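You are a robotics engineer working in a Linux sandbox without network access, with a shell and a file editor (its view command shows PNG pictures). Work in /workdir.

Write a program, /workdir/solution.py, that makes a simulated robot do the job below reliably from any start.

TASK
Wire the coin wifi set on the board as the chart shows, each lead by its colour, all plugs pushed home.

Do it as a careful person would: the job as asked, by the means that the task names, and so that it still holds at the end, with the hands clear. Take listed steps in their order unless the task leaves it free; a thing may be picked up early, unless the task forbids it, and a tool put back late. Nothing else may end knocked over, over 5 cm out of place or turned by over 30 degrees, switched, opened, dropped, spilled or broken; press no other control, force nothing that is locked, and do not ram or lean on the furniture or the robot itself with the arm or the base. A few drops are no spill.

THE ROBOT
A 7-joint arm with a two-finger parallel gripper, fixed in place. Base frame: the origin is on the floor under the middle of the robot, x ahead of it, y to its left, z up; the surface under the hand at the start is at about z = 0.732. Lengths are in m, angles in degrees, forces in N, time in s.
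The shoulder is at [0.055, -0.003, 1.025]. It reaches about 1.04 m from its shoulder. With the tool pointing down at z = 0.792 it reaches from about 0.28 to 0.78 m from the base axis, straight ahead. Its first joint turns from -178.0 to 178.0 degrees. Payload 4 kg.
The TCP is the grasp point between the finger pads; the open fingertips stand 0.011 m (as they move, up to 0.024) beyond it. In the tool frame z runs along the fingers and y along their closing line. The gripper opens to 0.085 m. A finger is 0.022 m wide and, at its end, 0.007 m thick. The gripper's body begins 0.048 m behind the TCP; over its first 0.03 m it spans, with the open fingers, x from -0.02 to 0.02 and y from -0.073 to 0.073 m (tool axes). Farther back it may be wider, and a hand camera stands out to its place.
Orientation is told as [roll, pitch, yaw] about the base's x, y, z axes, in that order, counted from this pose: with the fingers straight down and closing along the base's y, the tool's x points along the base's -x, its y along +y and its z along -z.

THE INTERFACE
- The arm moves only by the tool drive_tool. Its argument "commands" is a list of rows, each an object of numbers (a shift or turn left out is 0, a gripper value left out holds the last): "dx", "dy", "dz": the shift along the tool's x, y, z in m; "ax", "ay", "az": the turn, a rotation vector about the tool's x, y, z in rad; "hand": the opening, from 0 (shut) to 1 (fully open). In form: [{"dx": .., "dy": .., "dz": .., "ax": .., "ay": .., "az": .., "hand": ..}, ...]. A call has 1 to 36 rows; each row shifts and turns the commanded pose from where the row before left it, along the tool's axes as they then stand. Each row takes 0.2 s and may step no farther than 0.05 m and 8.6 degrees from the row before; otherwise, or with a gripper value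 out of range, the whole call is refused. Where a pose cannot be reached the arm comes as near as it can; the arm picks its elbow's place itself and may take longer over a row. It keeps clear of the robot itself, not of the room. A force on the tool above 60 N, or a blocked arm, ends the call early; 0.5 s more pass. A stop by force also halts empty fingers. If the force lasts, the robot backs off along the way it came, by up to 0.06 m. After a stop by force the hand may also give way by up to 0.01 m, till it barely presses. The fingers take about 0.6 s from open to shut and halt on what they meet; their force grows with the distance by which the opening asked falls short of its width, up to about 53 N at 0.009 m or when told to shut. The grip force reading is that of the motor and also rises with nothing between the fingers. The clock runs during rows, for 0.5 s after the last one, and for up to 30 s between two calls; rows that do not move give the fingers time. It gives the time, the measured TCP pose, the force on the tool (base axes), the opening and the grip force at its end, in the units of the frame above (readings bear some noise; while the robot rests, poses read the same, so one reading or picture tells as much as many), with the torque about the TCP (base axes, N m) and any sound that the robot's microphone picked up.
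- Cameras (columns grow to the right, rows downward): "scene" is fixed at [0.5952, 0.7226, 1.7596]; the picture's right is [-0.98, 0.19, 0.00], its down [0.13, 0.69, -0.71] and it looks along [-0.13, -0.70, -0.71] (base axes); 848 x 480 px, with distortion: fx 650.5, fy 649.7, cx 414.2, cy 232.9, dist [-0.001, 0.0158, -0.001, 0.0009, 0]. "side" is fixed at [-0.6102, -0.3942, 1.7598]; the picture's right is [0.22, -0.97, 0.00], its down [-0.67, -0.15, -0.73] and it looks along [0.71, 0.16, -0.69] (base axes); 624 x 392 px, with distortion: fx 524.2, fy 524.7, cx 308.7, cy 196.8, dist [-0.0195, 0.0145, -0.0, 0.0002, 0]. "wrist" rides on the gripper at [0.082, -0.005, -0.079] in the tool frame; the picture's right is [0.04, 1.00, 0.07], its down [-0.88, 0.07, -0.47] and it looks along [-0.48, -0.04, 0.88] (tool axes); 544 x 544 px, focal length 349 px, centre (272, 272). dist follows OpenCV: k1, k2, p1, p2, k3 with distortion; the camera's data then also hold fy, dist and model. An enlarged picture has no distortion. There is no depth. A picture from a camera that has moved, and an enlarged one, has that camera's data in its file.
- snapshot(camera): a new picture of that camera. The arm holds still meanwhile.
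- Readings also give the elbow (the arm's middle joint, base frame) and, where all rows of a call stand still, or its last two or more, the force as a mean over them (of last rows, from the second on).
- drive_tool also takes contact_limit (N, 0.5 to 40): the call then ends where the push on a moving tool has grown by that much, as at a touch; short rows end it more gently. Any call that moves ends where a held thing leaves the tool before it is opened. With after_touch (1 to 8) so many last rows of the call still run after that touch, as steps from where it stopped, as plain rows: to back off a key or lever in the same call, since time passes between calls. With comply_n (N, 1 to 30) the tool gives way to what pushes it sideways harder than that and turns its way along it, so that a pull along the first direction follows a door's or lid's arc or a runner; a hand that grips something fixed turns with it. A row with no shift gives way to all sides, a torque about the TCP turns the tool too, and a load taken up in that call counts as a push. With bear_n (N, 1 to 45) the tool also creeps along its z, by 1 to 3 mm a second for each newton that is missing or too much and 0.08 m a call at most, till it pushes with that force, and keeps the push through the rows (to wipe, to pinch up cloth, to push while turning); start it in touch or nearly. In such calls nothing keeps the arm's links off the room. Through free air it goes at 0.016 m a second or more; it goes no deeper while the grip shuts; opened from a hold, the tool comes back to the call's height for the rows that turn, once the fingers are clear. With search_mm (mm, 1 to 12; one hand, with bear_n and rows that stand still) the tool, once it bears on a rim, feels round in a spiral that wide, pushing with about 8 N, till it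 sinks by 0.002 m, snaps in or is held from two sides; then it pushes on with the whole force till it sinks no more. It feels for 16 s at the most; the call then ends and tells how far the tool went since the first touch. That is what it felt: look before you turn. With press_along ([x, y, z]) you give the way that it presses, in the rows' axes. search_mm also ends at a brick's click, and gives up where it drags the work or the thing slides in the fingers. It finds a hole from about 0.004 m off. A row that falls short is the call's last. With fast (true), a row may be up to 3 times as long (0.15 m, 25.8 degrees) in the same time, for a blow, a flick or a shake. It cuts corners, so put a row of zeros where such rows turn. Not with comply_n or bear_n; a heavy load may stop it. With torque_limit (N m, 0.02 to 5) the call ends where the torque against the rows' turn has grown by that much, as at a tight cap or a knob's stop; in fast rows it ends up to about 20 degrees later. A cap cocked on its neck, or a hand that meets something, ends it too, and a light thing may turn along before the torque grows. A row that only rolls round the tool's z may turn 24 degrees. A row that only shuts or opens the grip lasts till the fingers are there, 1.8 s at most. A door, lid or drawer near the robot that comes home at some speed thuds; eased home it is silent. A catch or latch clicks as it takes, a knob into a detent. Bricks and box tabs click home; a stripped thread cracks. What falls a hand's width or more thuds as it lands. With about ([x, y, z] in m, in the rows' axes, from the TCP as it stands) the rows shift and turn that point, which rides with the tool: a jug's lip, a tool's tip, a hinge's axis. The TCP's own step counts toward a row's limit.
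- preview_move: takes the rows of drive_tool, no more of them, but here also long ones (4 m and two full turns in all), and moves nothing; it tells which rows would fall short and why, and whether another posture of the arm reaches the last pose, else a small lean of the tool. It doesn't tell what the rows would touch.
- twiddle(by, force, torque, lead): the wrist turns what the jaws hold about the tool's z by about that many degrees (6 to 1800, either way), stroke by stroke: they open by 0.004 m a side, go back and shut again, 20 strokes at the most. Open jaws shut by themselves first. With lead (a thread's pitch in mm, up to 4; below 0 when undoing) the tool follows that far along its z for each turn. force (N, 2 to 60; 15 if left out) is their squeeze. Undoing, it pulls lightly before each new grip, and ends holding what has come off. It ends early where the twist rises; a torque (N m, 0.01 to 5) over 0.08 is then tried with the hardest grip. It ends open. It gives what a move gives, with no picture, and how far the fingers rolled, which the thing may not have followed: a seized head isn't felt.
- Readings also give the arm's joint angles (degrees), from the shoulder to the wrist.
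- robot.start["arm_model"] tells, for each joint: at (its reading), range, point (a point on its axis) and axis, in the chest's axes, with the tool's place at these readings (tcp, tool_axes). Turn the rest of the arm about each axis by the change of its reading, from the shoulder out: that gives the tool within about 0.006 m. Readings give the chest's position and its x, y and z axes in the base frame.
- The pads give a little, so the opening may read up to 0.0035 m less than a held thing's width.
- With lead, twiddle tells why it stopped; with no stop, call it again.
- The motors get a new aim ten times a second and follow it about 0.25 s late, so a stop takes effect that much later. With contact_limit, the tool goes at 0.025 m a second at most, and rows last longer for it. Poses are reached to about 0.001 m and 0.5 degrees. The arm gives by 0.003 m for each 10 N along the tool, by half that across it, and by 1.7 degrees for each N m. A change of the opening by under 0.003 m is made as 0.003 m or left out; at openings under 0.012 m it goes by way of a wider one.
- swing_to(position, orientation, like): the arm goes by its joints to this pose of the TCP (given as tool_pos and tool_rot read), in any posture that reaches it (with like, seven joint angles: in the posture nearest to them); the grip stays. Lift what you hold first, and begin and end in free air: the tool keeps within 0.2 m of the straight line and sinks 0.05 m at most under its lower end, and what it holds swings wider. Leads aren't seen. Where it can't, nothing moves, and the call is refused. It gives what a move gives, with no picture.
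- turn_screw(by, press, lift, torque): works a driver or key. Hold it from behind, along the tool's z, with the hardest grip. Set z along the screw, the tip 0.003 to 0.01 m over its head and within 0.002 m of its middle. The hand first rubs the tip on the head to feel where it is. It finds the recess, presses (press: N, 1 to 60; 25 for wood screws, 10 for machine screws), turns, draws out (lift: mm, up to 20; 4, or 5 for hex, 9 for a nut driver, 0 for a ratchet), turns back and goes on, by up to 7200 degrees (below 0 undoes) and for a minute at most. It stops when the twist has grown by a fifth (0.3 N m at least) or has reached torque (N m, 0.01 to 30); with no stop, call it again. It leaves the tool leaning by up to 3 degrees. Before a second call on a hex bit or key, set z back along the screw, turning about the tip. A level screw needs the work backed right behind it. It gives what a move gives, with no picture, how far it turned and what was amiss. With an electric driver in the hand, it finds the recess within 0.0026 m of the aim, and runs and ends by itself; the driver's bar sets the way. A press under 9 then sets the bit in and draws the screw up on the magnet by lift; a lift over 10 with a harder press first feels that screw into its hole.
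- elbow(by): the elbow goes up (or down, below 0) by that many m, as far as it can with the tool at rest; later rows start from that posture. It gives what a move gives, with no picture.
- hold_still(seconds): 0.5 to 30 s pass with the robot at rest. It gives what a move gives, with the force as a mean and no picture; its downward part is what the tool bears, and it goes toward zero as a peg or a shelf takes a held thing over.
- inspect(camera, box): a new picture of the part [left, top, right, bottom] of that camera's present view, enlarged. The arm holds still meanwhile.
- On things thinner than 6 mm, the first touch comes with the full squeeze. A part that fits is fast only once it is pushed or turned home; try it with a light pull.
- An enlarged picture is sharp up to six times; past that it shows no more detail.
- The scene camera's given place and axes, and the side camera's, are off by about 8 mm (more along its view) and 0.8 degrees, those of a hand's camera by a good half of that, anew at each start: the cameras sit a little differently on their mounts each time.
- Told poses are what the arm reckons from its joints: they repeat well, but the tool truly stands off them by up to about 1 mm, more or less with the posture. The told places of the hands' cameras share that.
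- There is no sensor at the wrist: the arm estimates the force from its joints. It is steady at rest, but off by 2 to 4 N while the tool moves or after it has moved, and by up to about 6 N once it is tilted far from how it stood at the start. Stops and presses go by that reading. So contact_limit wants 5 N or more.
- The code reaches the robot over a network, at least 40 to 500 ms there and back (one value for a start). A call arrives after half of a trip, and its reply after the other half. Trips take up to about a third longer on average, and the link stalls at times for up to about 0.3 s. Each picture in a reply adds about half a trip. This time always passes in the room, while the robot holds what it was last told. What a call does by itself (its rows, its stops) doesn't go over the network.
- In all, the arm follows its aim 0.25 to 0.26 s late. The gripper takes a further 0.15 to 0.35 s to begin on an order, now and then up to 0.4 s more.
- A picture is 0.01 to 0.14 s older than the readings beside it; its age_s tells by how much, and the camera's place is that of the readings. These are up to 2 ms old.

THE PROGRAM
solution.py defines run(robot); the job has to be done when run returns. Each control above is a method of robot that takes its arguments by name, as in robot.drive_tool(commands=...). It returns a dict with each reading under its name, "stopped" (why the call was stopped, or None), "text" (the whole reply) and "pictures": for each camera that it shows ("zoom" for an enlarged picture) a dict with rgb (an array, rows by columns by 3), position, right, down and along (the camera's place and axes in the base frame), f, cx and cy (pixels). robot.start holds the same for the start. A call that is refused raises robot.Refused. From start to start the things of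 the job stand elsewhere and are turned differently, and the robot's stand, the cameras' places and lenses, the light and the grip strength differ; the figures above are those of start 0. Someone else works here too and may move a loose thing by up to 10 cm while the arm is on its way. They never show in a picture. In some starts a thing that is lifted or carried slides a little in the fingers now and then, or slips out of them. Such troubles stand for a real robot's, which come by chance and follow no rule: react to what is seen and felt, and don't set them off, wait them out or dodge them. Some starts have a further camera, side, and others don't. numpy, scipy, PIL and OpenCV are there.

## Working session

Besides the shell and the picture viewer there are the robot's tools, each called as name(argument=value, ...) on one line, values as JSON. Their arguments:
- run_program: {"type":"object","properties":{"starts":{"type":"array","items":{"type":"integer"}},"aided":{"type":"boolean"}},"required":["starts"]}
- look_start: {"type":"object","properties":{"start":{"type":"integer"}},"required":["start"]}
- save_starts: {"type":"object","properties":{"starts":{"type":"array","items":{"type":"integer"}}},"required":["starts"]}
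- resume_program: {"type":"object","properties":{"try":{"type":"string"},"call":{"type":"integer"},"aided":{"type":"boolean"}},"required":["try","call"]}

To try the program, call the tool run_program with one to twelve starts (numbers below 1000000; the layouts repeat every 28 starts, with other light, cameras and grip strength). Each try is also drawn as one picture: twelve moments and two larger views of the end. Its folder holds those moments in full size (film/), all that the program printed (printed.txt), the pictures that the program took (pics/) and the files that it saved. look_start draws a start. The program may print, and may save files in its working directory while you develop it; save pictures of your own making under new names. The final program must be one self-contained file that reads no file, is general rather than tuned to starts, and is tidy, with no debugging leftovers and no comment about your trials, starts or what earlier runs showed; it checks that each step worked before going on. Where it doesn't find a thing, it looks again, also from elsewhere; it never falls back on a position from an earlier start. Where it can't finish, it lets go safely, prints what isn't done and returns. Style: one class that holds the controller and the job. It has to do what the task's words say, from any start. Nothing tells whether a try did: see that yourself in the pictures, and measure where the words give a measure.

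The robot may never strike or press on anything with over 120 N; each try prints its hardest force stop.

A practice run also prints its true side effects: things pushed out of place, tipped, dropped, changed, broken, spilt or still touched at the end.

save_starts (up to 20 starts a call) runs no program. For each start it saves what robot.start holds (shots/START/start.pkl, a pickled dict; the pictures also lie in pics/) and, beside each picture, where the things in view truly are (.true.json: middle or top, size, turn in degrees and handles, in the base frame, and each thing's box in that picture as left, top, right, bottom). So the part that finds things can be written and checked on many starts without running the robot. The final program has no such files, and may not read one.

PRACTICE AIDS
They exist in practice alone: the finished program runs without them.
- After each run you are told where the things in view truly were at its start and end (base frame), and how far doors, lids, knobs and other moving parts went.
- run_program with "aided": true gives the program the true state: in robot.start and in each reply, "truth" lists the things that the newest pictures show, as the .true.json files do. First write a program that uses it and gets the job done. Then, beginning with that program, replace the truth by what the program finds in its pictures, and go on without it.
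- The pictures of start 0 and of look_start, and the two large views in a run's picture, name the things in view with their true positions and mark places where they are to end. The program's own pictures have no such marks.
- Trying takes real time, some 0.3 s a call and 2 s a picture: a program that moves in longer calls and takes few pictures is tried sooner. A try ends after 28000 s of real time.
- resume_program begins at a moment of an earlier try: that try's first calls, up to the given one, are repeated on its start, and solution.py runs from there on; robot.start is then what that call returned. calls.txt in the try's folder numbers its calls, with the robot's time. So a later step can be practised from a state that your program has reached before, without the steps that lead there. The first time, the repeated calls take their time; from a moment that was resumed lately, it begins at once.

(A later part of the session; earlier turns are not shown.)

```bash
cd /workdir && cat parts/p5_plan.py
```

```text
    # ------------------------------------------------------------------ planning

    def relief(self, points, ends=(-0.415, 0.45), margin=0.0):
        """The height of everything rigid under these points; the ground behind and beside the board counts as taken."""
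        x, y, _ = self.local(points).T
        beside = np.maximum(np.clip(3 * (y - 0.085), 0, 0.3), 0.11 * ((x < ends[0]) | (x > ends[1])))
        height = np.maximum(self.floor(points, margin), self.origin[2] + beside)
        for socket in self.seated:
            near = np.linalg.norm(points[:, :2] - self.sockets[socket][:2], axis=1) < 0.013
            height[near] = self.sockets[socket][2] + BODY + BOOT + 0.005
        return height

    def hand_points(self, opening):
        """Points on the surface of the fingers, and of the rest of the hand."""
        groups = [], []
        for box in self.hand_boxes(opening):
            finger = box[2, 1] > 0
            lines = [np.linspace(low, high, 2 + int((high - low) / (0.008 if finger else 0.02))) for low, high in box]
            grid = np.array(list(itertools.product(*lines)))
            groups[not finger].append(grid[(grid[..., None] == box).any((1, 2))])
        return [np.vstack(group) for group in groups]

    def clutter(self, p, R, opening, points, back=Z):
        """What it costs that the hand meets these points of leads on the last of its way to a pose."""
        boxes = np.vstack([self.hand_boxes(opening), [[(-0.011, 0.011), (-opening / 2, opening / 2), (-0.03, 0.0235)]]])
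        boxes += np.outer([1.5, 0, 1.5], [-MM, MM])
        inside = np.zeros((len(points), len(boxes)), bool)
        for rise in (0, 0.01, 0.025):
            local = ((points - p - rise * back) @ R)[:, None]
            inside |= ((local > boxes[..., 0]) & (local < boxes[..., 1])).all(-1)
        fingers = boxes[:, 2, 1] > 0
        return 4 * np.tanh(inside[:, fingers].any(1).sum() / 20) + min(1, inside[:, ~fingers].any(1).sum() / 200)

    def strain(self, p, R, roll, rest):
        """What a pose costs for nearness to the arm's limits and to rigid things; infinite if it is barred."""
        (joints, _), reach = self.postures(p, R)
        points = p + rest @ R.T
        room = (points[:, 2] - self.relief(points)).min()
        if not 0.255 < reach < 0.728 or joints[5] > 118 or room < 0.001:
            return np.inf
        excess = np.array([(0.32 - reach) / 0.05, (reach - 0.69) / 0.04, (joints[5] - 100) / 18, (0.016 - room) / 0.015,
                           (0.006 - room) / 0.004, (abs(roll) - 120) / 90])
        return (np.maximum(excess, 0) ** 2).sum()

    def rolls(self, p, R):
        roll = self.roll(p, R)[1]
        return [value for value in (roll, roll - 360 * np.sign(roll)) if abs(value) < 200]

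    def above(self, p, R, roll):
        """The stop in free air from which the hand comes down to a pose."""
        return self.stop(*self.eased(np.r_[p[:2], max(self.origin[2] + CLEAR, p[2] + 0.05)], R, 0.02), roll)

    def repeat(self, p, R):
        """What it costs that grips like this one have failed."""
        return sum(0.5 + (np.abs(R - R0).max() < 0.2) for p0, R0 in self.tried if np.linalg.norm(p - p0) < 0.02)

    def girth(self, plug, line):
        """The size of a plug's body along a line across it."""
        sizes = np.array(PLUGS[plug.kind][:2]) * MM * self.scale
        return sizes[0] if plug.kind in ROUND else abs(line @ plug.axes[:, 1:]) @ sizes

    @staticmethod
    def edgewise(plug):
        return bool(plug and plug.kind not in ROUND and abs(plug.axes[2, 1]) > abs(plug.axes[2, 2]))

    @staticmethod
    def settlings(plug, line):
        """The angles by which a plug may roll as the fingers shut on it along this line, the likeliest first."""
        if plug.kind in ROUND:
            return [0.0]
        skew = (heading(line @ plug.axes[:, 1:]) + 90) % 180 - 90
        past_edge, flat = abs(skew) - heading(PLUGS[plug.kind]), [skew, skew - np.copysign(90, skew)]
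        return [0.0] + flat if abs(past_edge) < 12 else flat[::-1 if past_edge > 0 else 1] + [0.0]

    def holds(self, plug):
        """The ways to take a plug by the rear of its body, with the tool at a slant to it."""
        axis, level = plug.axis, unit(np.cross(Z, plug.axis))
        lines = [plug.axes[:, 1], plug.axes[:, 2]] + [turn(axis, angle) @ level for angle in range(-75, 91, 15)]
        for k, line in enumerate(lines):
            square = abs(line @ plug.axes[:, 1:]).max()
            if abs(line[2]) > 0.7 or (k > 1 and square > (0.9 if plug.kind in ROUND else 0.98)):
                continue
            cost = 0.7 * (k > 1 and plug.kind not in ROUND) + line[2] ** 2
            for side, slant, way in itertools.product((1, -1), np.radians(np.arange(30, 76, 3)), (1, -1)):
                up = side * np.cross(axis, line)
                z, ahead = axis * np.cos(slant) - up * np.sin(slant), axis * np.sin(slant) + up * np.cos(slant)
                if z[2] < -0.45:
                    heel = plug.middle + axis * (BODY * self.scale / 2 - 0.003 - 0.022 * np.sin(slant))
                    heel -= up * min(self.girth(plug, up) / 2 - MM, 5 * MM)
                    R = np.stack([np.cross(way * line, z), way * line, z], 1)
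                    yield Record(p=heel + 0.011 * ahead - 0.0235 * z, R=R, up=up, gap=self.girth(plug, line),
                                 settling=self.settlings(plug, line)[0], back=unit(Z - line * line[2]) if abs(axis[2]) < 0.6 else -z,
                                 cost=cost + ((np.degrees(slant) - 45) / 35) ** 2 + 0.6 * (R[:, 0] @ axis > 0))

    @staticmethod
    def swerves(plug, hold):
        """The bearings, from the front, at which the hand can stand to the socket while the plug fits it."""
        if plug.kind in ROUND:
            return range(-50, 51, 25)
        broad = turn(plug.axis, hold.settling) @ plug.axes[:, 1]
        angle = -np.degrees(np.arctan2(broad @ hold.up, broad @ np.cross(plug.axis, hold.up)))
        return [value for value in (angle - 180, angle, angle + 180) if abs(value) <= 100]

    def seat(self, plug, hold, socket, swerve):
        """The tool's pose with the held plug home, the tool leaning back toward the robot and swerved about the socket."""
        up = -turn(Z, swerve) @ self.axes[:, 1]
        change = np.stack([-Z, up, np.cross(-Z, up)], 1) @ np.stack([plug.axis, hold.up, np.cross(plug.axis, hold.up)])
        return self.sockets[socket] + BODY * self.scale / 2 * Z + change @ (hold.p - plug.middle), change @ hold.R

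    def anchor(self, colour):
        """The mouth of the socket that already holds one end of the lead."""
        return next((self.sockets[socket] for socket in CHART[colour] if socket in self.seated), None)

    def neighbours(self, plug, leads):
        """The points of leads round a plug, without those that the plug itself gives."""
        kept = []
        for colour, points in leads.items():
            own, offsets = colour == plug.colour, points - plug.middle
            spine = np.linspace(-0.036 if own else -0.012, 0.024, 16)[:, None] * plug.axis
            apart = np.linalg.norm((offsets[:, None] - spine) * [1, 1, 0.3], axis=-1).min(1)
            least = 0.014 if own else PLUGS[plug.kind][0] * MM / 2 + (2 * MM if colour == "white" else -MM)
            reach = np.where(points[:, 2] > self.origin[2] + 0.02, 0.2, 0.05)
            kept.append(points[(apart > least) & (np.linalg.norm(offsets, axis=1) < reach)])
        return np.vstack(kept)

    @staticmethod
    def burden(plug, leads):
        """What it costs that other leads cross the cable close behind a plug, where they would ride on it."""
        others = np.vstack([points for colour, points in leads.items() if colour != plug.colour])
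        own = leads[plug.colour][(leads[plug.colour] - plug.middle) @ plug.axis < -BODY / 2]
        crossed = own[cKDTree(others).query_ball_point(own, 0.008, return_length=True) > 8]
        return 2 * (1 - np.linalg.norm(crossed - plug.middle, axis=1).min(initial=0.09) / 0.09)

    def tail_places(self, colour, socket, swerve):
        """Where the lead's other end can be laid, beside the hand's way to the socket; the better place first."""
        (x, y, _), reach, places = self.local(self.sockets[socket]), LENGTHS[colour] - 0.02, []
        onward = sum(self.local(self.sockets[other])[0] - x for other in CHART[colour])
        for side in (1, -1):
            angle = np.radians(max(35, (55 if reach < 0.25 else 45) + side * swerve))
            u, v = x + side * reach * np.sin(angle), max(-0.23, y - reach * np.cos(angle))
            cost = 0.4 * (side * onward < 0) + 10 * max(0, abs(u) - 0.35) + 20 * max(0, v + 0.12)
            places.append(Record(side=side, x=np.clip(u, -0.35, 0.35), y=min(v, -0.12), cost=cost))
        return sorted(places, key=lambda place: place.cost)

    def options(self, plug, socket, leads, holds=None):
        """All pairs of a hold and a seat that seem free and within reach, the best first."""
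        near, anchor, mouth = self.neighbours(plug, leads), self.anchor(plug.colour), self.sockets[socket]
        others = np.vstack([points for colour, points in leads.items() if colour != plug.colour])
        others = others[(others[:, 2] > self.origin[2] + 0.02) & (np.linalg.norm(others - mouth, axis=1) < 0.16)]
        rest, fingers, found = self.hand_points(0.025)[1], self.hand_points(0.0)[0], []
        for hold in sorted(holds or self.holds(plug), key=lambda hold: hold.cost):
            bound = min([7] + [option.cost for option in found]) + 1.5
            starts = [(self.strain(hold.p, hold.R, roll, rest), roll) for roll in self.rolls(hold.p, hold.R)]
            if hold.cost + starts[0][0] > bound:
                continue
            openings = []
            for margin, cost in ((0.009, 0.0), (0.005, 0.3)):
                spread = (hold.gap + margin) / 2 * Y
                tips = hold.p + np.vstack([fingers[fingers[:, 1] >= 0] + spread, fingers[fingers[:, 1] <= 0] - spread]) @ hold.R.T
                room = (tips[:, 2] - self.relief(tips, (-1, 1), 1.5 * MM)).min()
                if room > -2.5 * MM:
                    cost += self.clutter(hold.p, hold.R, hold.gap + margin, near, hold.back) + max(0, -MM - room) / MM
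                    openings.append((cost, hold.gap + margin, room))
            hold.clutter, hold.opening, hold.room = min(openings, default=(np.inf, 0, 0))
            for swerve in self.swerves(plug, hold):
                p, R = self.seat(plug, hold, socket, swerve)
                shared = hold.cost + hold.clutter + self.repeat(hold.p, hold.R) + (swerve / 100) ** 2
                if anchor is None:
                    shared += self.tail_places(plug.colour, socket, swerve)[0].cost
                else:
                    shared += max(0, unit(R[:2, 2]) @ unit((mouth - anchor)[:2])) ** 2
                if shared > bound:
                    continue
                shared += 0.3 * self.clutter(p, R, hold.gap, others, -R[:, 2])
                for (start, roll0), roll1 in itertools.product(starts, self.rolls(p, R)):
                    cost = shared + start + self.strain(p, R, roll1, rest) + ((roll1 - roll0) / 260) ** 2
                    if cost < bound:
                        found.append(Record(plug=plug, socket=socket, leads=leads, hold=hold, p=p, R=R,
                                            rolls=(roll0, roll1), swerve=swerve, cost=cost))
        return sorted(found, key=lambda option: option.cost)

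    def effort(self, plug, socket, leads):
        return min([8] + [option.cost for option in self.options(plug, socket, leads)])

    def eased(self, p, R, margin=0.05):
        """A pose in free air, with the tool leaned as far as needed for the wrist to be within reach."""
        outward = unit((p - self.shoulder) * [1, 1, 0])
        for _ in range(50):
            (joints, _), reach = self.postures(p, R)
            if 0.26 + margin < reach < 0.735 - margin and joints[5] < 120 - 300 * margin:
                break
            R = turn(unit(np.cross(Z + (outward if reach <= 0.26 + margin else -outward), R[:, 2])), 2) @ R
        return p, R

    def first_ways(self, option, hover):
        """Stops that hang a lead clear of the others, lay its tail aside and bring the plug in low from the front."""
        hold, plug, (roll0, roll1) = option.hold, option.plug, option.rolls
        length, start = LENGTHS[plug.colour], self.local(plug.middle)[0]
        middle = np.clip(np.median(np.r_[self.local(option.leads[plug.colour])[:, 0], start]), start - length / 2, start + length / 2)
        hang = self.place(np.clip(middle, -0.3, 0.3), -0.18, min(length + 0.06, 0.39))
        entry = hover - 0.06 * self.axes[:, 1], option.R, roll1
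        for tail in self.tail_places(plug.colour, option.socket, option.swerve):
            twist = 70 * tail.side + option.swerve
            lay = self.eased(self.place(tail.x - 0.07 * tail.side, tail.y - 0.02, min(length + 0.01, 0.39)),
                             turn(Z, -twist) @ self.upright(option.R))
            for R in (turn(unit(np.cross(plug.axis, Z)), 15) @ hold.R, self.upright(hold.R, 0.6)) if tail.cost < 1.5 else ():
                yield [self.stop(*self.eased(hang, R), roll0), self.stop(*lay, roll1 - twist), entry]
        yield [self.stop(hover - 0.14 * self.axes[:, 1] + 0.04 * Z, self.upright(option.R, 0.5), roll1), entry]

    def second_ways(self, option, hover):
        """Stops that bring a lead's second plug round the front and down from above, so that the slack falls behind."""
        colour, mouth, roll = option.plug.colour, self.sockets[option.socket], option.rolls[1]
        span = self.anchor(colour) - mouth
        reach = LENGTHS[colour] - 0.07 - 0.02 * abs(option.swerve) / 90 - 0.01 * len(self.tried)
        rise = np.sqrt(np.clip(reach * abs(reach) - span @ span, 0.02 ** 2, 0.13 ** 2))
        front = self.place(self.local(mouth + 0.03 * unit(span))[0], -0.13, 0.06 + 0.4 * rise)
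        for tilt in (turn(self.axes[:, 0], -28 + abs(option.swerve) / 9), np.eye(3)):
            over = hover + (tilt - np.eye(3)) @ (option.p - mouth) + rise * Z
            yield [self.stop(*self.eased(p, tilt @ option.R), roll) for p in (front, over)]

    def cleared(self, poses, points):
        """The poses, kept within reach and lifted wherever these points of the tool would come near something rigid."""
        poses = [self.eased(p, R, 0.015) for p, R in poses]
        lifts = np.array([max(0, (self.relief(q) - q[:, 2]).max() + 0.005) for q in (p + points @ R.T for p, R in poses)])
        apart = abs(np.subtract.outer(np.arange(len(poses)), np.arange(len(poses))))
        return [(p + lift * Z, R) for (p, R), lift in zip(poses, (lifts - 0.012 * np.maximum(apart - 1, 0)).max(1))]

    def can_follow(self, p, R, roll, onward):
        """Whether the arm can come down to this pose from where it is, and go on through the others."""
        return self.reachable(self.route([self.here(), self.above(p, R, roll)]) + [(p, R)] * 5 + onward)

    def choose(self, options):
        """The best option whose whole way the arm can follow."""
        for _ in range(min(8, len(options))):
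            option = min(options, key=lambda option: option.cost)
            hold, plug, length = option.hold, option.plug, PLUGS[option.plug.kind][5] * MM
            tip = (plug.middle + (BODY / 2 + length) * self.scale * plug.axis - hold.p) @ hold.R
            points = np.vstack(self.hand_points(hold.gap + 0.006) + [tip + 0.008 * np.array([X, Y, -X, -Y]) @ option.R])
            lift, hover = (hold.p + 0.03 * Z, hold.R, option.rolls[0]), option.p + (length + 0.008) * Z
            for stops in self.first_ways(option, hover) if self.anchor(plug.colour) is None else self.second_ways(option, hover):
                poses = self.route([lift] + stops + [(hover, option.R, option.rolls[1])], 0.02, 7)
                option.route = self.cleared([lift[:2]] + poses, points) + [(hover, option.R)]
                if self.can_follow(hold.p, hold.R, option.rolls[0], option.route + [(option.p - 0.004 * Z, option.R)]):
                    return option
            options = [other for other in options if other is not option]
            for other in options:
                other.cost += 0.6 * (np.abs(np.subtract(other.rolls, option.rolls)).max() < 35)
        return None

    def free_places(self, colour, socket, leads, plug):
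        """Where the lead's loose plug would lie well to be taken to the socket; the best place first."""
        anchor, length, edgewise, places, bend = self.anchor(colour), LENGTHS[colour], self.edgewise(plug), [], 0
        if plug and anchor is not None:
            bend = np.clip((heading(plug.axis) - heading(plug.middle - anchor) + 180) % 360 - 180, -35, 35)
        for angle, yaw in itertools.product((-65, -45, -22, 0, 22, 45, 65), (0,) if anchor is None else (-70, -35, 0, 35, 70)):
            way = -turn(Z, angle) @ self.axes[:, 1]
            if anchor is None:
                middle = self.place(0.7 * self.local(self.sockets[socket])[0] + angle / 400, -0.13, 0) + 0.07 * way
            else:
                x, y, z = self.local(anchor)
                middle = self.place(x, y, 0) + way * min(length - 0.03 - z - (yaw / 400) ** 2, (0.21 + y) / np.cos(np.radians(angle)))
            place = self.laid_flat(Record(colour=colour, kind=SOCKETS[socket][2], middle=middle, axis=turn(Z, yaw) @ way))
            x, y, _ = self.local(middle)
            place.cost = 20 * max(0, y + 0.14) + 40 * max(0, abs(x) - 0.33) + ((yaw - bend) / (250 * length)) ** 2
            place.cost += sum(np.linalg.norm(middle - spot) < 0.04 for spot in self.shunned)
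            place.cost += 0 if anchor is None else 3 * (length - np.linalg.norm(middle - anchor)) + np.linalg.norm(middle - self.sockets[socket])
            places.append(place)
        weighed, others = [], {**leads, colour: np.zeros((0, 3))}
        for place in sorted(places, key=lambda place: place.cost)[:24]:
            if sum(other.cost < place.cost + 0.5 for other in weighed) < 3:
                place.cost += self.effort(place, socket, others) / (1 + edgewise)
                if edgewise:
                    place.axes, place.middle = place.axes @ turn(X, 90), place.middle + 2 * MM * Z
                    place.cost += self.effort(place, socket, others) / 2
                weighed.append(place)
        return sorted(weighed, key=lambda place: place.cost)

    def stretches(self, colour, plug, own):
        """Places to take a lead by: near its loose plug if that is known, else far from its fixed end."""
        anchor, tree = self.anchor(colour), cKDTree(own)
        if plug:
            axis = unit(plug.axis * [1, 1, 0])
            yield Record(middle=plug.middle, axis=axis, span=0, cost=0.3, size=self.girth(plug, np.cross(Z, axis)))
            yield Record(middle=plug.middle - 0.026 * plug.axis, axis=axis, span=0.026, cost=0.2, size=0.005)
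        for seed in own[np.unique(np.round(own / 0.012), axis=0, return_index=True)[1]]:
            middle = own[tree.query_ball_point(seed, 0.008)].mean(0)
            stretch = own[tree.query_ball_point(middle, 0.016), :2] - middle[:2]
            spread, directions = np.linalg.eigh(stretch.T @ stretch / len(stretch))
            onward = plug.middle - middle if plug else middle - (np.median(own, 0) if anchor is None else anchor)
            span = np.linalg.norm(onward)
            behind = not plug or span > 0.06 or onward @ plug.axis > 0.02
            if behind and spread[0] < 0.003 ** 2 and spread[1] > 0.006 ** 2 and 0.03 < span < LENGTHS[colour]:
                yield Record(middle=middle, axis=np.r_[directions[:, 1], 0] * np.copysign(1, directions[:, 1] @ onward[:2]), size=CABLE,
                             span=span, cost=abs(span - 0.035) / 0.03 if plug else (LENGTHS[colour] - span) / 0.05)

    def pinches(self, colour, plug, leads):
        """Ways to take a lead from above in order to shift it, the best first."""
        found, parts = [], sorted(self.stretches(colour, plug, leads[colour]), key=lambda part: part.cost)
        parts = [part for part in parts if part.middle[2] > self.relief(part.middle[None])[0] - 0.003]
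        for part, (margin, extra) in itertools.product(parts[:30], ((0.011, 0.0), (0.006, 0.6))):
            opening = part.size + margin
            fingers, rest = self.hand_points(opening)
            near = self.neighbours(Record(colour=colour, kind="jack", middle=part.middle, axis=part.axis), leads)
            low_enough = max(part.middle[2] + 0.3 * part.size - 0.0027, self.floor(part.middle) + MM)
            for way, (lean, tilt) in itertools.product((1, -1), ((0, 0), (-25, 0), (25, 0), (0, -20), (0, 20))):
                line = way * turn(part.axis, tilt) @ np.cross(Z, part.axis)
                z = turn(line, lean) @ turn(part.axis, tilt) @ -Z
                p, R = part.middle - 0.012 * z, np.stack([np.cross(line, z), line, z], 1)
                tips = p + fingers @ R.T
                p = p + max(0, (self.relief(tips, margin=3 * MM) - tips[:, 2]).max()) * Z
                if p[2] + 0.0235 * z[2] - 0.011 * abs(R[2, 0]) < low_enough:
                    roll = self.roll(p, R)[1]
                    cost = part.cost + extra + abs(lean + tilt) / 40 + (roll / 200) ** 2 + self.repeat(p, R)
                    cost += self.strain(p, R, roll, rest) + self.clutter(p, R, opening, near)
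                    found.append(Record(cost=cost, part=part, p=p, R=R, roll=roll, opening=opening))
        return sorted((pinch for pinch in found if np.isfinite(pinch.cost)), key=lambda pinch: pinch.cost)

    def shift_way(self, pinch, goal, known, tip_over):
        """Poses that lay a pinched lead so that its loose plug comes near the goal, if asked tipped onto its broad side."""
        part, anchor, (fingers, rest) = pinch.part, self.anchor(goal.colour), self.hand_points(0.025)
        end = goal.middle - goal.axis * (min(part.span, 0.06) if known else 0.03)
        if anchor is not None:
            reach = LENGTHS[goal.colour] - 0.03 - part.span if known else part.span + 0.02
            end += unit((end - anchor) * [1, 1, 0]) * min(0.015, max(reach, 0.07) - np.linalg.norm((end - anchor)[:2]))
        yaw = (heading(goal.axis) - heading(part.axis) + 180) % 360 - 180
        drift = heading(pinch.p - self.shoulder) - heading(end - self.shoulder)
        roll = np.clip(pinch.roll + drift + np.clip(yaw, -100, 100), -140, 140)
        R = turn(Z, roll - drift - pinch.roll) @ self.upright(pinch.R)
        _, y, z = self.local(pinch.p)
        level = self.origin[2] + max(0.2 if anchor is None else 0.16 if y > -0.075 else 0.08, z + 0.02)
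        stops = [(np.r_[pinch.p[:2], level], pinch.R, pinch.roll)]
        stops += [(np.r_[end[:2], min(level, self.origin[2] + height)], R, roll) for height in (0.11, 0.033)]
        if tip_over and part.span < 0.045:
            tipped = [self.stop(stops[-1][0], R @ turn(X, angle), roll) for angle in (48, -48)]
            stops += sorted((stop for stop in tipped if self.strain(*stop, rest) < 5), key=lambda stop: self.strain(*stop, rest))[:1]
        return self.cleared([stops[0][:2]] + self.route(stops, 0.02, 7), np.vstack([fingers, rest]))
```

```bash
cd /workdir && cat parts/p6_job.py
```

```text
    # ------------------------------------------------------------------ handling a plug

    def rise(self):
        """Sets down what is still held, lifts the hand out of the leads, and slips off a cable that has caught on a finger."""
        if self.shut:
            self.move(np.r_[self.p[:2], self.relief(self.p[None])[0] + 0.05], contact_limit=6)
            self.grip(0.025)
        x, y, z = self.local(self.p)
        for lean, out in ((None, 0), (0, 0.13), (55, 0), (-25, 0.13), (60, -0.03)):
            if lean is not None:
                self.debug("hooked", lean)
                low = self.place(x, y - out / 4, max(z, 0.12))
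                R = self.eased(low, turn(self.axes[:, 0], lean) @ self.upright(self.R), 0.015)[1]
                self.move(low, contact_limit=20)
                self.follow([(low, R), (low - out * self.axes[:, 1], R)], contact_limit=SNAG)
            if self.p[2] > self.origin[2] + 0.25 or self.move(np.r_[self.p[:2], self.origin[2] + 0.26], contact_limit=SNAG):
                return
        self.move(self.place(x, y, 0.26), self.upright(self.R), contact_limit=35)

    def descend(self, p, R, room):
        """Lowers the open fingers to a pose; close to the ground they feel for it."""
        feel = room < 0.003
        self.move(p + 0.006 * feel * unit(p - self.p), step=0.002, contact_limit=6)
        if self.p[2] > p[2] + 0.0035:
            raise Setback("something lies under the fingers")
        self.move(np.r_[p[:2], max(self.p[2] + 0.0006, p[2] - 0.001)] if feel else p, R, step=0.003, contact_limit=10)

    def loosen(self):
        """Lifts what was just taken a little, firmly enough to free it if it is wedged."""
        self.move(self.p + 0.015 * Z, step=0.005, contact_limit=2 * TUG)

    def pick(self, option):
        """Takes the plug; gives the plan to go on with, and in it the plug's place in the tool's frame."""
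        hold, plug = option.hold, option.plug
        self.tried.append((hold.p, hold.R))
        self.grip(hold.opening)
        if not self.travel(*self.above(hold.p + 0.05 * hold.back, hold.R, option.rolls[0])):
            raise Setback("the hand can't be turned to the plug")
        if not (self.move(hold.p + 0.05 * hold.back, hold.R) and self.align(hold.p + 0.025 * hold.back, hold.R)):
            raise Setback("the plug is out of reach")
        seen = self.last_look(plug)
        if seen.fit < np.clip(0.75 - plug.fit, 0.16, 0.3) or np.linalg.norm(seen.middle - plug.middle) > 0.004:
            raise Setback("the plug has moved")
        twist = heading(seen.axes[:, 1] @ plug.axes[:, 1:])
        plug.axes, hold.settling = plug.axes @ turn(X, twist), hold.settling - twist
        shift = hold.R[:, 1] * ((seen.middle - plug.middle) @ hold.R[:, 1])
        if not self.align(hold.p + shift + 0.006 * hold.back, hold.R):
            raise Setback("something lies under the fingers")
        self.descend(hold.p + shift, hold.R, hold.room)
        middle = (plug.middle - self.p) @ hold.R * [1, 0, 1]
        self.grip(0.0)
        self.debug("grip", hold, None)
        option = self.review(option)
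        if not option:
            self.grip(hold.opening)
            raise Setback("the plug is not properly in the fingers")
        option.held = Record(colour=plug.colour, kind=plug.kind, middle=middle, axes=hold.R.T @ plug.axes @ turn(X, hold.settling))
        self.loosen()
        return option

    def review(self, option):
        """The plan that suits the way the plug has settled in the fingers, as their opening tells it."""
        hold, plug, line = option.hold, option.plug, option.hold.R[:, 1]
        ends = self.settlings(plug, line)
        angles = np.r_[ends, np.linspace(0, next(filter(None, ends), 0), 12)]
        misfits = np.array([abs(self.width + GIVE - self.girth(plug, turn(plug.axis, -angle) @ line)) for angle in angles])
        best = 0 if misfits[0] < misfits.min() + 0.0005 else misfits.argmin()
        if misfits[best] > 0.0012:
            return None
        change, hold.settling, hold.gap = (angles[best] - hold.settling + 90) % 180 - 90, angles[best], self.width
        if abs(change) < 2:
            return option
        self.debug("rolled", change)
        return self.choose([other for other in self.options(plug, option.socket, option.leads, [Record(**vars(hold))])
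                            if other.rolls[0] == option.rolls[0]])

    def in_hand(self, held):
        """The held plug as the wrist camera now sees it, in the tool's frame."""
        plug = Record(colour=held.colour, kind=held.kind, middle=self.p + self.R @ held.middle, axes=self.R @ held.axes)
        view = self.picture(plug.middle, 0.07)
        view.width += 0.003
        plug = self.snap_outline([view], [self.tint(view, plug.colour)], plug, (4, 3, 2, 1.2, 0.8, 0.8),
                                 np.r_[1, 1, 1, 0.002 + 0.05 * abs(held.axes[1])])
        self.debug("hand", view, plug, held)
        return Record(colour=held.colour, kind=held.kind, middle=(plug.middle - self.p) @ self.R * [1, 0, 1],
                      axes=self.R.T @ plug.axes) if plug.fit > 0.3 else held

    def wiggle(self, tip, kind):
        """Works a sticking plug to and fro: a flat one about its axis, a round one also sideways."""
        point, ahead = self.p + self.R @ tip, unit(self.R[:, 2] * [1, 1, 0])
        angle, sway = (4, MM) if kind in ROUND else (9, 0)
        turned = [(side, turn(Z, side * angle) @ self.R) for side in (1, 1, -1, -1, 0, 0)]
        self.drive(self.rows([(point + side * sway * ahead - R @ tip, R) for side, R in turned]), contact_limit=15)

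    def press(self, tip, kind, rim):
        """Pushes the plug down, the harder the farther it is past the rim; tells whether it snapped home, and its depth."""
        heard, start = len(self.sounds), self.p
        creep = (0.25 * unit((start - self.shoulder) * [1, 1, 0]) + 0.1 * unit(self.R[:, 2] * [1, 1, 0])) / FIRM
        self.move(start - 0.0015 * Z)
        rest, loads, depths = self.force, [0.0], [rim - (self.p + self.R @ tip)[2]]
        sides = [np.zeros(4)]  # debug

        def shove(way, gain):
            """One step down, steered against the sideways give of the arm under so much more load."""
            steer = 0.6 * (start - self.p) + (self.force - rest) / STIFF - creep * gain
            self.move(self.p + steer * [1, 1, 0] - way * Z)
            loads.append(self.force[2] - rest[2])
            depths.append(rim - (self.p + self.R @ tip)[2])
            sides.append(np.r_[((self.p - start) @ self.axes)[:2] * 1000, ((self.force - rest) @ self.axes)[:2]])  # debug

        shove(0.003, 0)
        sticking = [25, 38] if kind in ROUND else [17, 25, 33]
        full = PLUGS[kind][5] * self.scale + 2
        limits = (-0.25, 4.25, full, full + 0.6), (8, 44, 44, 16)
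        while "snap" not in self.sounds[heard:] and loads[-1] < np.interp(depths[-1] / MM, *limits) and len(loads) < 24:
            if sticking and loads[-1] > sticking[0] and depths[-1] - depths[-2] < 0.5 * MM:
                self.wiggle(tip, kind)
                self.debug("wiggle", sticking[0])
                sticking.pop(0)
            shove(0.003, max(0, loads[-1] - loads[-2]))
        snapped = "snap" in self.sounds[heard:]
        if snapped:
            shove(0.002, 0.002 * FIRM)
        depth = depths[-1]
        while loads[-1] > 3 and len(loads) < 34:
            shove(-min(loads[-1], 9) / FIRM, -min(loads[-1], 9))
        self.debug("press", depths, loads, sides)
        return "snap" in self.sounds[heard:], depth

    def sweep(self, p, R):
        """Wipes over the socket from the front with the plug's tip, to push off a cable that lies on it."""
        return all(self.align(p + self.axes @ [0, y, z] * MM, R) for y, z in ((-16, 8), (-16, 0.8), (16, 0.8), (0, 6)))

    def insert(self, held, option):
        """Pushes the held plug home. On the rim it tries round the socket's middle; stuck deep, it takes a fresh grip."""
        mouth = self.sockets[option.socket]
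        tip = held.middle + (BODY / 2 + PLUGS[held.kind][5] * MM) * self.scale * held.axes[:, 0]
        R = spin(np.cross(option.R @ held.axes[:, 0], -Z)) @ option.R
        ahead, rim, regrips = unit(R[:, 2] * [1, 1, 0]), mouth[2], 0
        for along, across in PECKS:
            if not self.align(mouth + MM * ((along - 0.5) * ahead + across * np.cross(Z, ahead) + 3 * Z) - R @ tip, R):
                return False
            snapped, depth = self.press(tip, held.kind, rim)
            while not snapped and depth > 0.0065 and regrips < 2 and self.width > option.hold.gap - 0.002:
                regrips += 1
                self.grip(option.hold.gap + 0.004)
                self.align(mouth - min(depth, 0.008) * Z - R @ tip, R)
                self.grip(0.0)
                self.debug("regrip", self.width)
                snapped, depth = self.press(tip, held.kind, rim)
            if snapped:
                return True
            self.move(self.p + max(0.002, mouth[2] + 0.005 - (self.p + self.R @ tip)[2]) * Z, step=0.005)
            if regrips or self.width <= option.hold.gap - 0.002:
                return False
            if rim - depth < mouth[2] + 0.0022:
                rim = max(rim, rim - depth)
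            elif not self.sweep(mouth - R @ tip, R):
                return False
        return False

    def carry(self, poses):
        """Follows the poses with a lead in the fingers; goes on lower if the lead pulls, and gives up if it keeps pulling."""
        for _ in range(2):
            if self.follow(poses, contact_limit=TUG):
                return True
            self.debug("tug")
            if "left the tool" in self.reply["stopped"]:
                break
            level = max(self.p[2] - 0.02, self.origin[2] + 0.14)
            poses = [(np.minimum(p, [np.inf, np.inf, level]), R) for p, R in poses[self.progress(poses):]]
        return False

    def progress(self, poses):
        return int(np.argmin([np.linalg.norm(p - self.p) + 0.05 * np.linalg.norm(R - self.R) for p, R in poses]))

    def put_back(self, option):
        """Carries the plug back along its way and lays it down."""
        if self.carry(option.route[self.progress(option.route)::-1]):
            self.move(option.hold.p + 0.004 * Z, step=0.005, contact_limit=6)
        self.grip(option.hold.opening + 0.004)

    def touch_down(self, p, R, roll, opening):
        """Brings the fingers straight down to a pose, or onto what lies there."""
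        self.grip(opening)
        if not (self.travel(*self.above(p, R, roll)) and self.align(p + 0.02 * Z, R)):
            raise Setback("the lead is out of reach")
        if not self.move(p - 0.003 * Z, step=0.003, contact_limit=6):
            self.move(self.p + 0.5 * MM * Z)

    def rake(self, plug):
        """Draws a plug away from the board's front with an edge of the shut fingertips; tells whether it could be tried."""
        out, rest = -self.axes[:, 1], self.hand_points(0.0)[1]
        tilted = self.axes @ turn(X, 35)
        p = plug.middle - 0.004 * out + tilted @ [0, 0.0056, 0.0235]
        stops = [self.stop(p, tilted * [way, -way, -1]) for way in (1, -1)]
        stops = [stop for stop in stops if self.strain(*stop, rest) < 6 and self.repeat(*stop[:2]) < 1]
        if not stops or self.local(plug.middle)[1] > -0.045:
            return False
        stop = min(stops, key=lambda stop: abs(stop[2]))
        self.tried.append(stop[:2])
        self.touch_down(*stop, 0.0)
        self.debug("rake", self.local(self.p - tilted @ [0, 0.0056, 0.0235]) * 1000, self.force)
        for shift in (0.005 * out - 0.002 * Z, 0.04 * out, 0.03 * Z):
            self.move(self.p + shift, step=0.004, contact_limit=12)
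            self.debug("raked", self.local(self.p - tilted @ [0, 0.0056, 0.0235]) * 1000, self.force)
        self.grip(0.025)
        return True

    def draw_out(self, colour, plug, socket, leads):
        """Takes a lead from above and lays its loose end on a free part of the table."""
        for pinch in self.pinches(colour, plug, leads)[:1]:
            if not plug or pinch.part.span > 0.035:
                self.refresh(leads, self.close_views(pinch.part.middle, pinch.part.axis), pinch.part.middle)
        tip_over = self.edgewise(plug) and (self.anchor(colour) is None or len(self.tried) > 0)
        pinches = [pinch for pinch in self.pinches(colour, plug, leads) if not plug or pinch.cost < 6]
        for pinch, goal in itertools.product(pinches[:8], self.free_places(colour, socket, leads, plug)[:3]):
            way = self.shift_way(pinch, goal, plug is not None, tip_over)
            if not self.can_follow(pinch.p, pinch.R, pinch.roll, way):
                continue
            self.tried.append((pinch.p, pinch.R))
            self.shunned.append(goal.middle)
            self.touch_down(pinch.p, pinch.R, pinch.roll, pinch.opening)
            self.grip(0.0)
            self.debug("pinch", pinch, goal)
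            self.loosen()
            self.carry(way)
            self.grip(pinch.opening + 0.004)
            self.move(self.p - 0.03 * self.R[:, 2], contact_limit=SNAG)
            return
        if plug and not self.rake(plug):
            self.draw_out(colour, None, socket, leads)

    def loose_plugs(self, colour, kinds):
        """Surveys ever more of the table for the lead's loose plugs; yields them with the points of all leads."""
        anchor = self.anchor(colour)
        areas = [(*self.extents.pop(colour), -0.14)] if colour in self.extents else []
        if anchor is None:
            areas += [(-0.33, 0.33, -0.14), (-0.33, 0.33, -0.03)]
        else:
            x, reach = self.local(anchor)[0], LENGTHS[colour] - 0.17
            areas += [(max(-0.33, x - reach), min(0.33, x + reach), y) for y in (-0.14, -0.02)]
        for low, high, y in areas:
            views, leads = self.survey(low, high, y)
            for other in CHART:
                if other not in self.extents and high - low > 0.6 and self.anchor(other) is None:
                    ends = self.spot_plugs(views, other, [SOCKETS[CHART[other][0]][2]], leads[other])[:2]
                    if len(ends) == 2:
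                        self.extents[other] = sorted(self.local(plug.middle)[0] for plug in ends)
            plugs = self.spot_plugs(views, colour, kinds, leads[colour])[:3]
            self.debug("survey", views, leads, plugs)
            yield plugs, {name: self.thin(points) for name, points in leads.items()}

    def sockets_for(self, plug):
        """The free sockets that a plug may go to, with the cost of leaving the order of work."""
        free = [socket for socket in CHART[plug.colour] if socket not in self.seated]
        return {socket: 2.0 * k for k, socket in enumerate(free) if SOCKETS[socket][2] == plug.kind}

    def promise(self, guess, leads):
        """What it will probably cost to go on with a roughly placed plug."""
        cost = 10 * max(0, 0.85 - guess.score) + sum(np.linalg.norm(guess.middle - spot) < 0.01 for spot in self.shunned)
        if self.anchor(guess.colour) is None:
            socket, extra = next(iter(self.sockets_for(guess).items()))
            cost += extra + self.burden(guess, leads) + self.effort(self.laid_flat(guess), socket, leads)
        return cost

    def plan(self, colour, patience):
        """Finds a loose plug of the lead and a way to bring it to a socket; shifts the lead if there is none."""
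        free = [socket for socket in CHART[colour] if socket not in self.seated]
        kinds, awkward, surveys = sorted({SOCKETS[socket][2] for socket in free}), [], []

        def known(plug):
            return any(np.linalg.norm(plug.middle - other.middle) < 0.02 for other in awkward)

        for guesses, leads in self.loose_plugs(colour, kinds):
            surveys.append(leads)
            for guess in sorted(guesses, key=lambda guess: self.promise(guess, leads)):
                if len(awkward) == len(free) or known(guess):
                    continue
                self.shunned.append(guess.middle)
                plug, views = self.measure(guess, kinds)
                if not plug or known(plug):
                    continue
                self.refresh(leads, views, plug.middle)
                for socket, extra in self.sockets_for(plug).items():
                    options = self.options(plug, socket, leads)
                    option = self.choose([option for option in options if option.cost + extra < patience])
                    self.debug("plan", plug, socket, leads, options, option)
                    if option:
                        return option
                awkward.append(plug)
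            if awkward:
                self.draw_out(colour, awkward[0], next(iter(self.sockets_for(awkward[0]))), leads)
                raise Setback("its plug did not lie so that it could be taken")
        self.draw_out(colour, None, free[0], max(surveys, key=lambda leads: len(leads[colour])))
        raise Setback("its loose plug was not to be seen")

    def connect(self, colour, patience):
        """Brings one more plug of this lead home."""
        option = self.pick(self.plan(colour, patience))
        arrived = self.carry(option.route)
        if self.width < CABLE:
            self.grip(0.025)
            raise Setback("the plug slipped out of the fingers")
        if not (arrived and self.width > option.hold.gap - 0.004 and self.insert(self.in_hand(option.held), option)):
            self.put_back(option)
            raise Setback("the plug did not go in" if arrived else "the lead was caught on the way")
        self.seated.add(option.socket)
        self.tried, self.shunned = [], []
        self.grip(option.hold.gap + 0.009)
        self.move(self.p - 0.06 * self.R[:, 2], contact_limit=SNAG)
        tail = self.tail_places(colour, option.socket, option.swerve)[0]
        self.extents[colour] = (0.7 * tail.x + 0.3 * self.local(self.sockets[option.socket])[0],) * 2

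    # ------------------------------------------------------------------ the job

    def check_sockets(self):
        """Looks at every plug that was pushed home, and strikes off those that no longer are."""
        views = {name: [] for name in DEVICES}
        for pair in zip(list(DEVICES)[::2], list(DEVICES)[1::2]):
            x, used = np.mean([DEVICES[name][0] for name in pair]) * MM, {socket.split()[0] for socket in self.seated} & set(pair)
            for side, back in ((-0.15, 0.06), (0, 0.2), (0.15, 0.06)) if used else ():
                self.look(self.place(x, -0.01, 0.055), self.place(x + side, -back, 0.36))
                for name in used:
                    views[name].append(self.picture(self.place(DEVICES[name][0] * MM, -0.01, 0.06), 0.14))
        self.debug("check", views)
        for colour, sockets in CHART.items():
            for socket in self.seated & set(sockets):
                if not (self.stands_in(views[socket.split()[0]], colour, socket)
                        or self.stands_in(self.close_views(self.sockets[socket] + 0.015 * Z, self.axes[:, 1]), colour, socket)):
                    print(f"The {colour} plug has come out of {socket}.")
                    self.seated.remove(socket)
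                    self.extents.pop(colour, None)
        self.sounds = ""

    def missing(self):
        return [(colour, socket) for colour, sockets in CHART.items() for socket in sockets if socket not in self.seated]

    def attempt(self, step, *arguments):
        """Runs a step; tells whether it went through, and prints why not."""
        try:
            step(*arguments)
        except (Setback, ValueError, IndexError, cv2.error, self.robot.Refused) as reason:
            print(f"Setback: {reason}.")
            self.why = reason if isinstance(reason, Setback) else "EXC " + traceback.format_exc().replace("\n", " ")  # debug
            return False
        return True

    def next_lead(self, setbacks, in_a_row):
        """The first unfinished lead of the chart; one that keeps failing waits till others have had their turn."""
        waiting = [colour for colour, _ in self.missing() if setbacks[colour] < 25 and sum(in_a_row.values()) < 36]
        rounds = {colour: max(in_a_row[other] // 7 for other in waiting if other in (colour, *AFTER.get(colour, ())))
                  for colour in waiting}
        return min(rounds, key=rounds.get, default=None)

    def wire(self):
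        """Goes through the chart, and looks the plugs over at the end and whenever one was heard to come out."""
        setbacks, in_a_row = dict.fromkeys(CHART, 0), dict.fromkeys(CHART, 0)
        while colour := self.next_lead(setbacks, in_a_row):
            done = self.attempt(self.connect, colour, min(3 + 0.6 * in_a_row[colour], 7))
            in_a_row[colour] = 0 if done else in_a_row[colour] + 1
            setbacks[colour] += not done
            self.attempt(self.rise)
            self.debug(*(("seated", colour) if done else ("setback", colour, self.why)))
            if "pop" in self.sounds or not self.missing():
                count = len(self.seated)
                any(self.attempt(self.check_sockets) for _ in range(2))
                setbacks[colour] += 3 * (len(self.seated) < count)

    def work(self):
        if any(self.attempt(self.find_board) for _ in range(2)):
            self.wire()
        for colour, socket in self.missing():
            print(f"Not done: the {colour} lead is not in {socket}.")


def run(robot):
    Wiring(robot).work()
```

```bash
cd /workdir && cat dev/o_marg.py dev/o_p2.py dev/ed.py b.sh fin.sh sm; grep -n "def floor" -A16 parts/p3_board.py; grep -n "def hand_boxes" -A16 parts/*.py
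```

```text
from off import *
out={}
for f in sorted(glob.glob('/workdir/runs/026_*/*_plan.pkz')):
    w,(p,so,L,o)=ld(f); w.tried=[]; w.shunned=[]
    O=w.options(p,so,L); c=O[0].cost if O else 9
    P=w.pinches(p.colour,p,L) if c>3 else []
    out[f[14:]]=(round(c,2),round(P[0].cost,2) if P else None, (w.local(P[0].part.middle)*1000).round().tolist() if P else None)
pickle.dump(out,open(sys.argv[1],'wb'))
from off import *
for f in sys.argv[1:]:
    w,(p,so,L,o)=ld(f); print(f,w.scale,(w.board_boxes()[[3,4,5,6]]*1000).round().reshape(4,-1).tolist())
    for q in w.pinches(p.colour,p,L)[:7]:
        fi,re=w.hand_points(q.opening); P=q.p+re@q.R.T; T=q.p+fi@q.R.T
        print(f' cost {q.cost:.1f} span {q.part.span:.3f} open {q.opening*1000:.0f}',(w.local(q.part.middle)*1000).round(),'p',(w.local(q.p)*1000).round(),'z',(q.R[:,2]@w.axes).round(2),'x',(q.R[:,0]@w.axes).round(2),f'roll {q.roll:.0f} room {1000*(P[:,2]-w.relief(P)).min():.0f} strain {w.strain(q.p,q.R,q.roll,re):.1f} ymax {w.local(P[w.local(P)[:,2]<0.06])[:,1].max()*1000 if (w.local(P)[:,2]<0.06).any() else 0:.0f}')
def sub(f,a,b,n=1):
    f='/workdir/'+f; s=open(f).read(); assert s.count(a)>=1,(f,a); open(f,'w').write(s.replace(a,b) if n==0 else s.replace(a,b,n))
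def between(f,a,b,new):
    f='/workdir/'+f; s=open(f).read(); i=s.index(a); j=s.index(b,i); open(f,'w').write(s[:i]+new+s[j:])
P0,P1,P2,P3,P4,P5,P6=['parts/'+x+'.py' for x in('p0_head','p1_motion','p2_camera','p3_board','p4_leads','p5_plan','p6_job')]
#!/bin/sh
cd /workdir; cat parts/p*.py dev/t_dev.py "$@" > solution.py && python3 -m py_compile solution.py && (python3 -m pyflakes solution.py 2>/dev/null | head)
#!/bin/sh
# final clean build
cd /workdir; cat parts/p*.py | grep -v '^ *self\.debug(' | grep -v '# debug$' > "${1:-solution.py}" && python3 -m py_compile "${1:-solution.py}"
#!/usr/bin/env python3
import sys,glob,re
AB={'did not lie':'awk','not to be seen':'unseen','has moved':'moved','not properly':'grip','under the fingers':'under','slipped':'slip','did not go in':'noin','caught on':'caught','out of reach':'reach',"can't be turned":'turn','stopped on':'stop'}
for r in sorted(glob.glob('/workdir/runs/'+sys.argv[1]+'_*')):
    o=[];k=0
    for l in open(r+'/log.txt'):
        w=l.split()
        if len(w)<3: continue
        if w[2]=='press': k+=1
        if w[2]=='SEATED': o.append(w[3][:2].upper()+(str(k) if k>1 else '')); k=0
        elif w[2]=='SETBACK': o.append(f"{w[3][:2]}:{next((v for a,v in AB.items() if a in l),l[-30:].strip())}@{w[0]}"); k=0
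        elif w[2] in('TUG','HOOKED','STOP','REFUSED','DEBUG'): o.append(f'{w[2].lower()}@{w[0]}')
        elif w[2]=='heard' and 'pop' in l: o.append(f'POP@{w[0]}')
        elif w[2]=='CHECK': o.append('check'+re.search(r'lost (set\(\)|{.*?})',l).group(1).replace('set()',''))
        elif w[2]=='END': o.append(' '.join(w[:8]))
    print(r.split('_')[-1][5:]+':',' '.join(o))
parts/p4_leads.py:5:    def hand_boxes(width):
parts/p4_leads.py-6-        """Boxes in the tool's frame that hold the fingers, the gripper, its cameras and the wrist."""
parts/p4_leads.py-7-        half = width / MM / 2
parts/p4_leads.py-8-        boxes = [((-x, x), sorted((side * half, side * (half + y))), z) for side in (1, -1) for x, y, z in
parts/p4_leads.py-9-                 ((11, 6.5, (13.5, 23.5)), (11, 13, (-12, 13.5)), (19, 24, (-30, -12)), (19, 42, (-48, -30)))]
parts/p4_leads.py-10-        boxes += [((-20, 20), (-70, 70), (-78, -48)), ((-20, 20), (-60, 60), (-100, -78)), ((68, 112), (-23, 13), (-115, -75)),
parts/p4_leads.py-11-                  ((-60, -33), (-20, 20), (-135, -85)), ((40, 80), (-46, 46), (-175, -125))]
parts/p4_leads.py-12-        boxes += [((-x, x), (-y, y), (-310, -78)) for x, y in ((44, 17), (33, 33), (17, 44))]
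parts/p4_leads.py-13-        return np.array(boxes) * MM
parts/p4_leads.py-14-
parts/p4_leads.py-15-    def board_boxes(self):
parts/p4_leads.py-16-        """Boxes in the board's frame: the six devices, then the plate."""
parts/p4_leads.py-17-        boxes = [((x - w * self.scale / 2, x + w * self.scale / 2), (-d * self.scale / 2, d * self.scale / 2),
parts/p4_leads.py-18-                  (0, h * self.scale)) for x, w, d, h in DEVICES.values()]
parts/p4_leads.py-19-        return np.array(boxes + [((-365, 395), (-72, 72), (0, 14))]) * MM
parts/p4_leads.py-20-
parts/p4_leads.py-21-    def outline(self, view, boxes, origin, axes):
```

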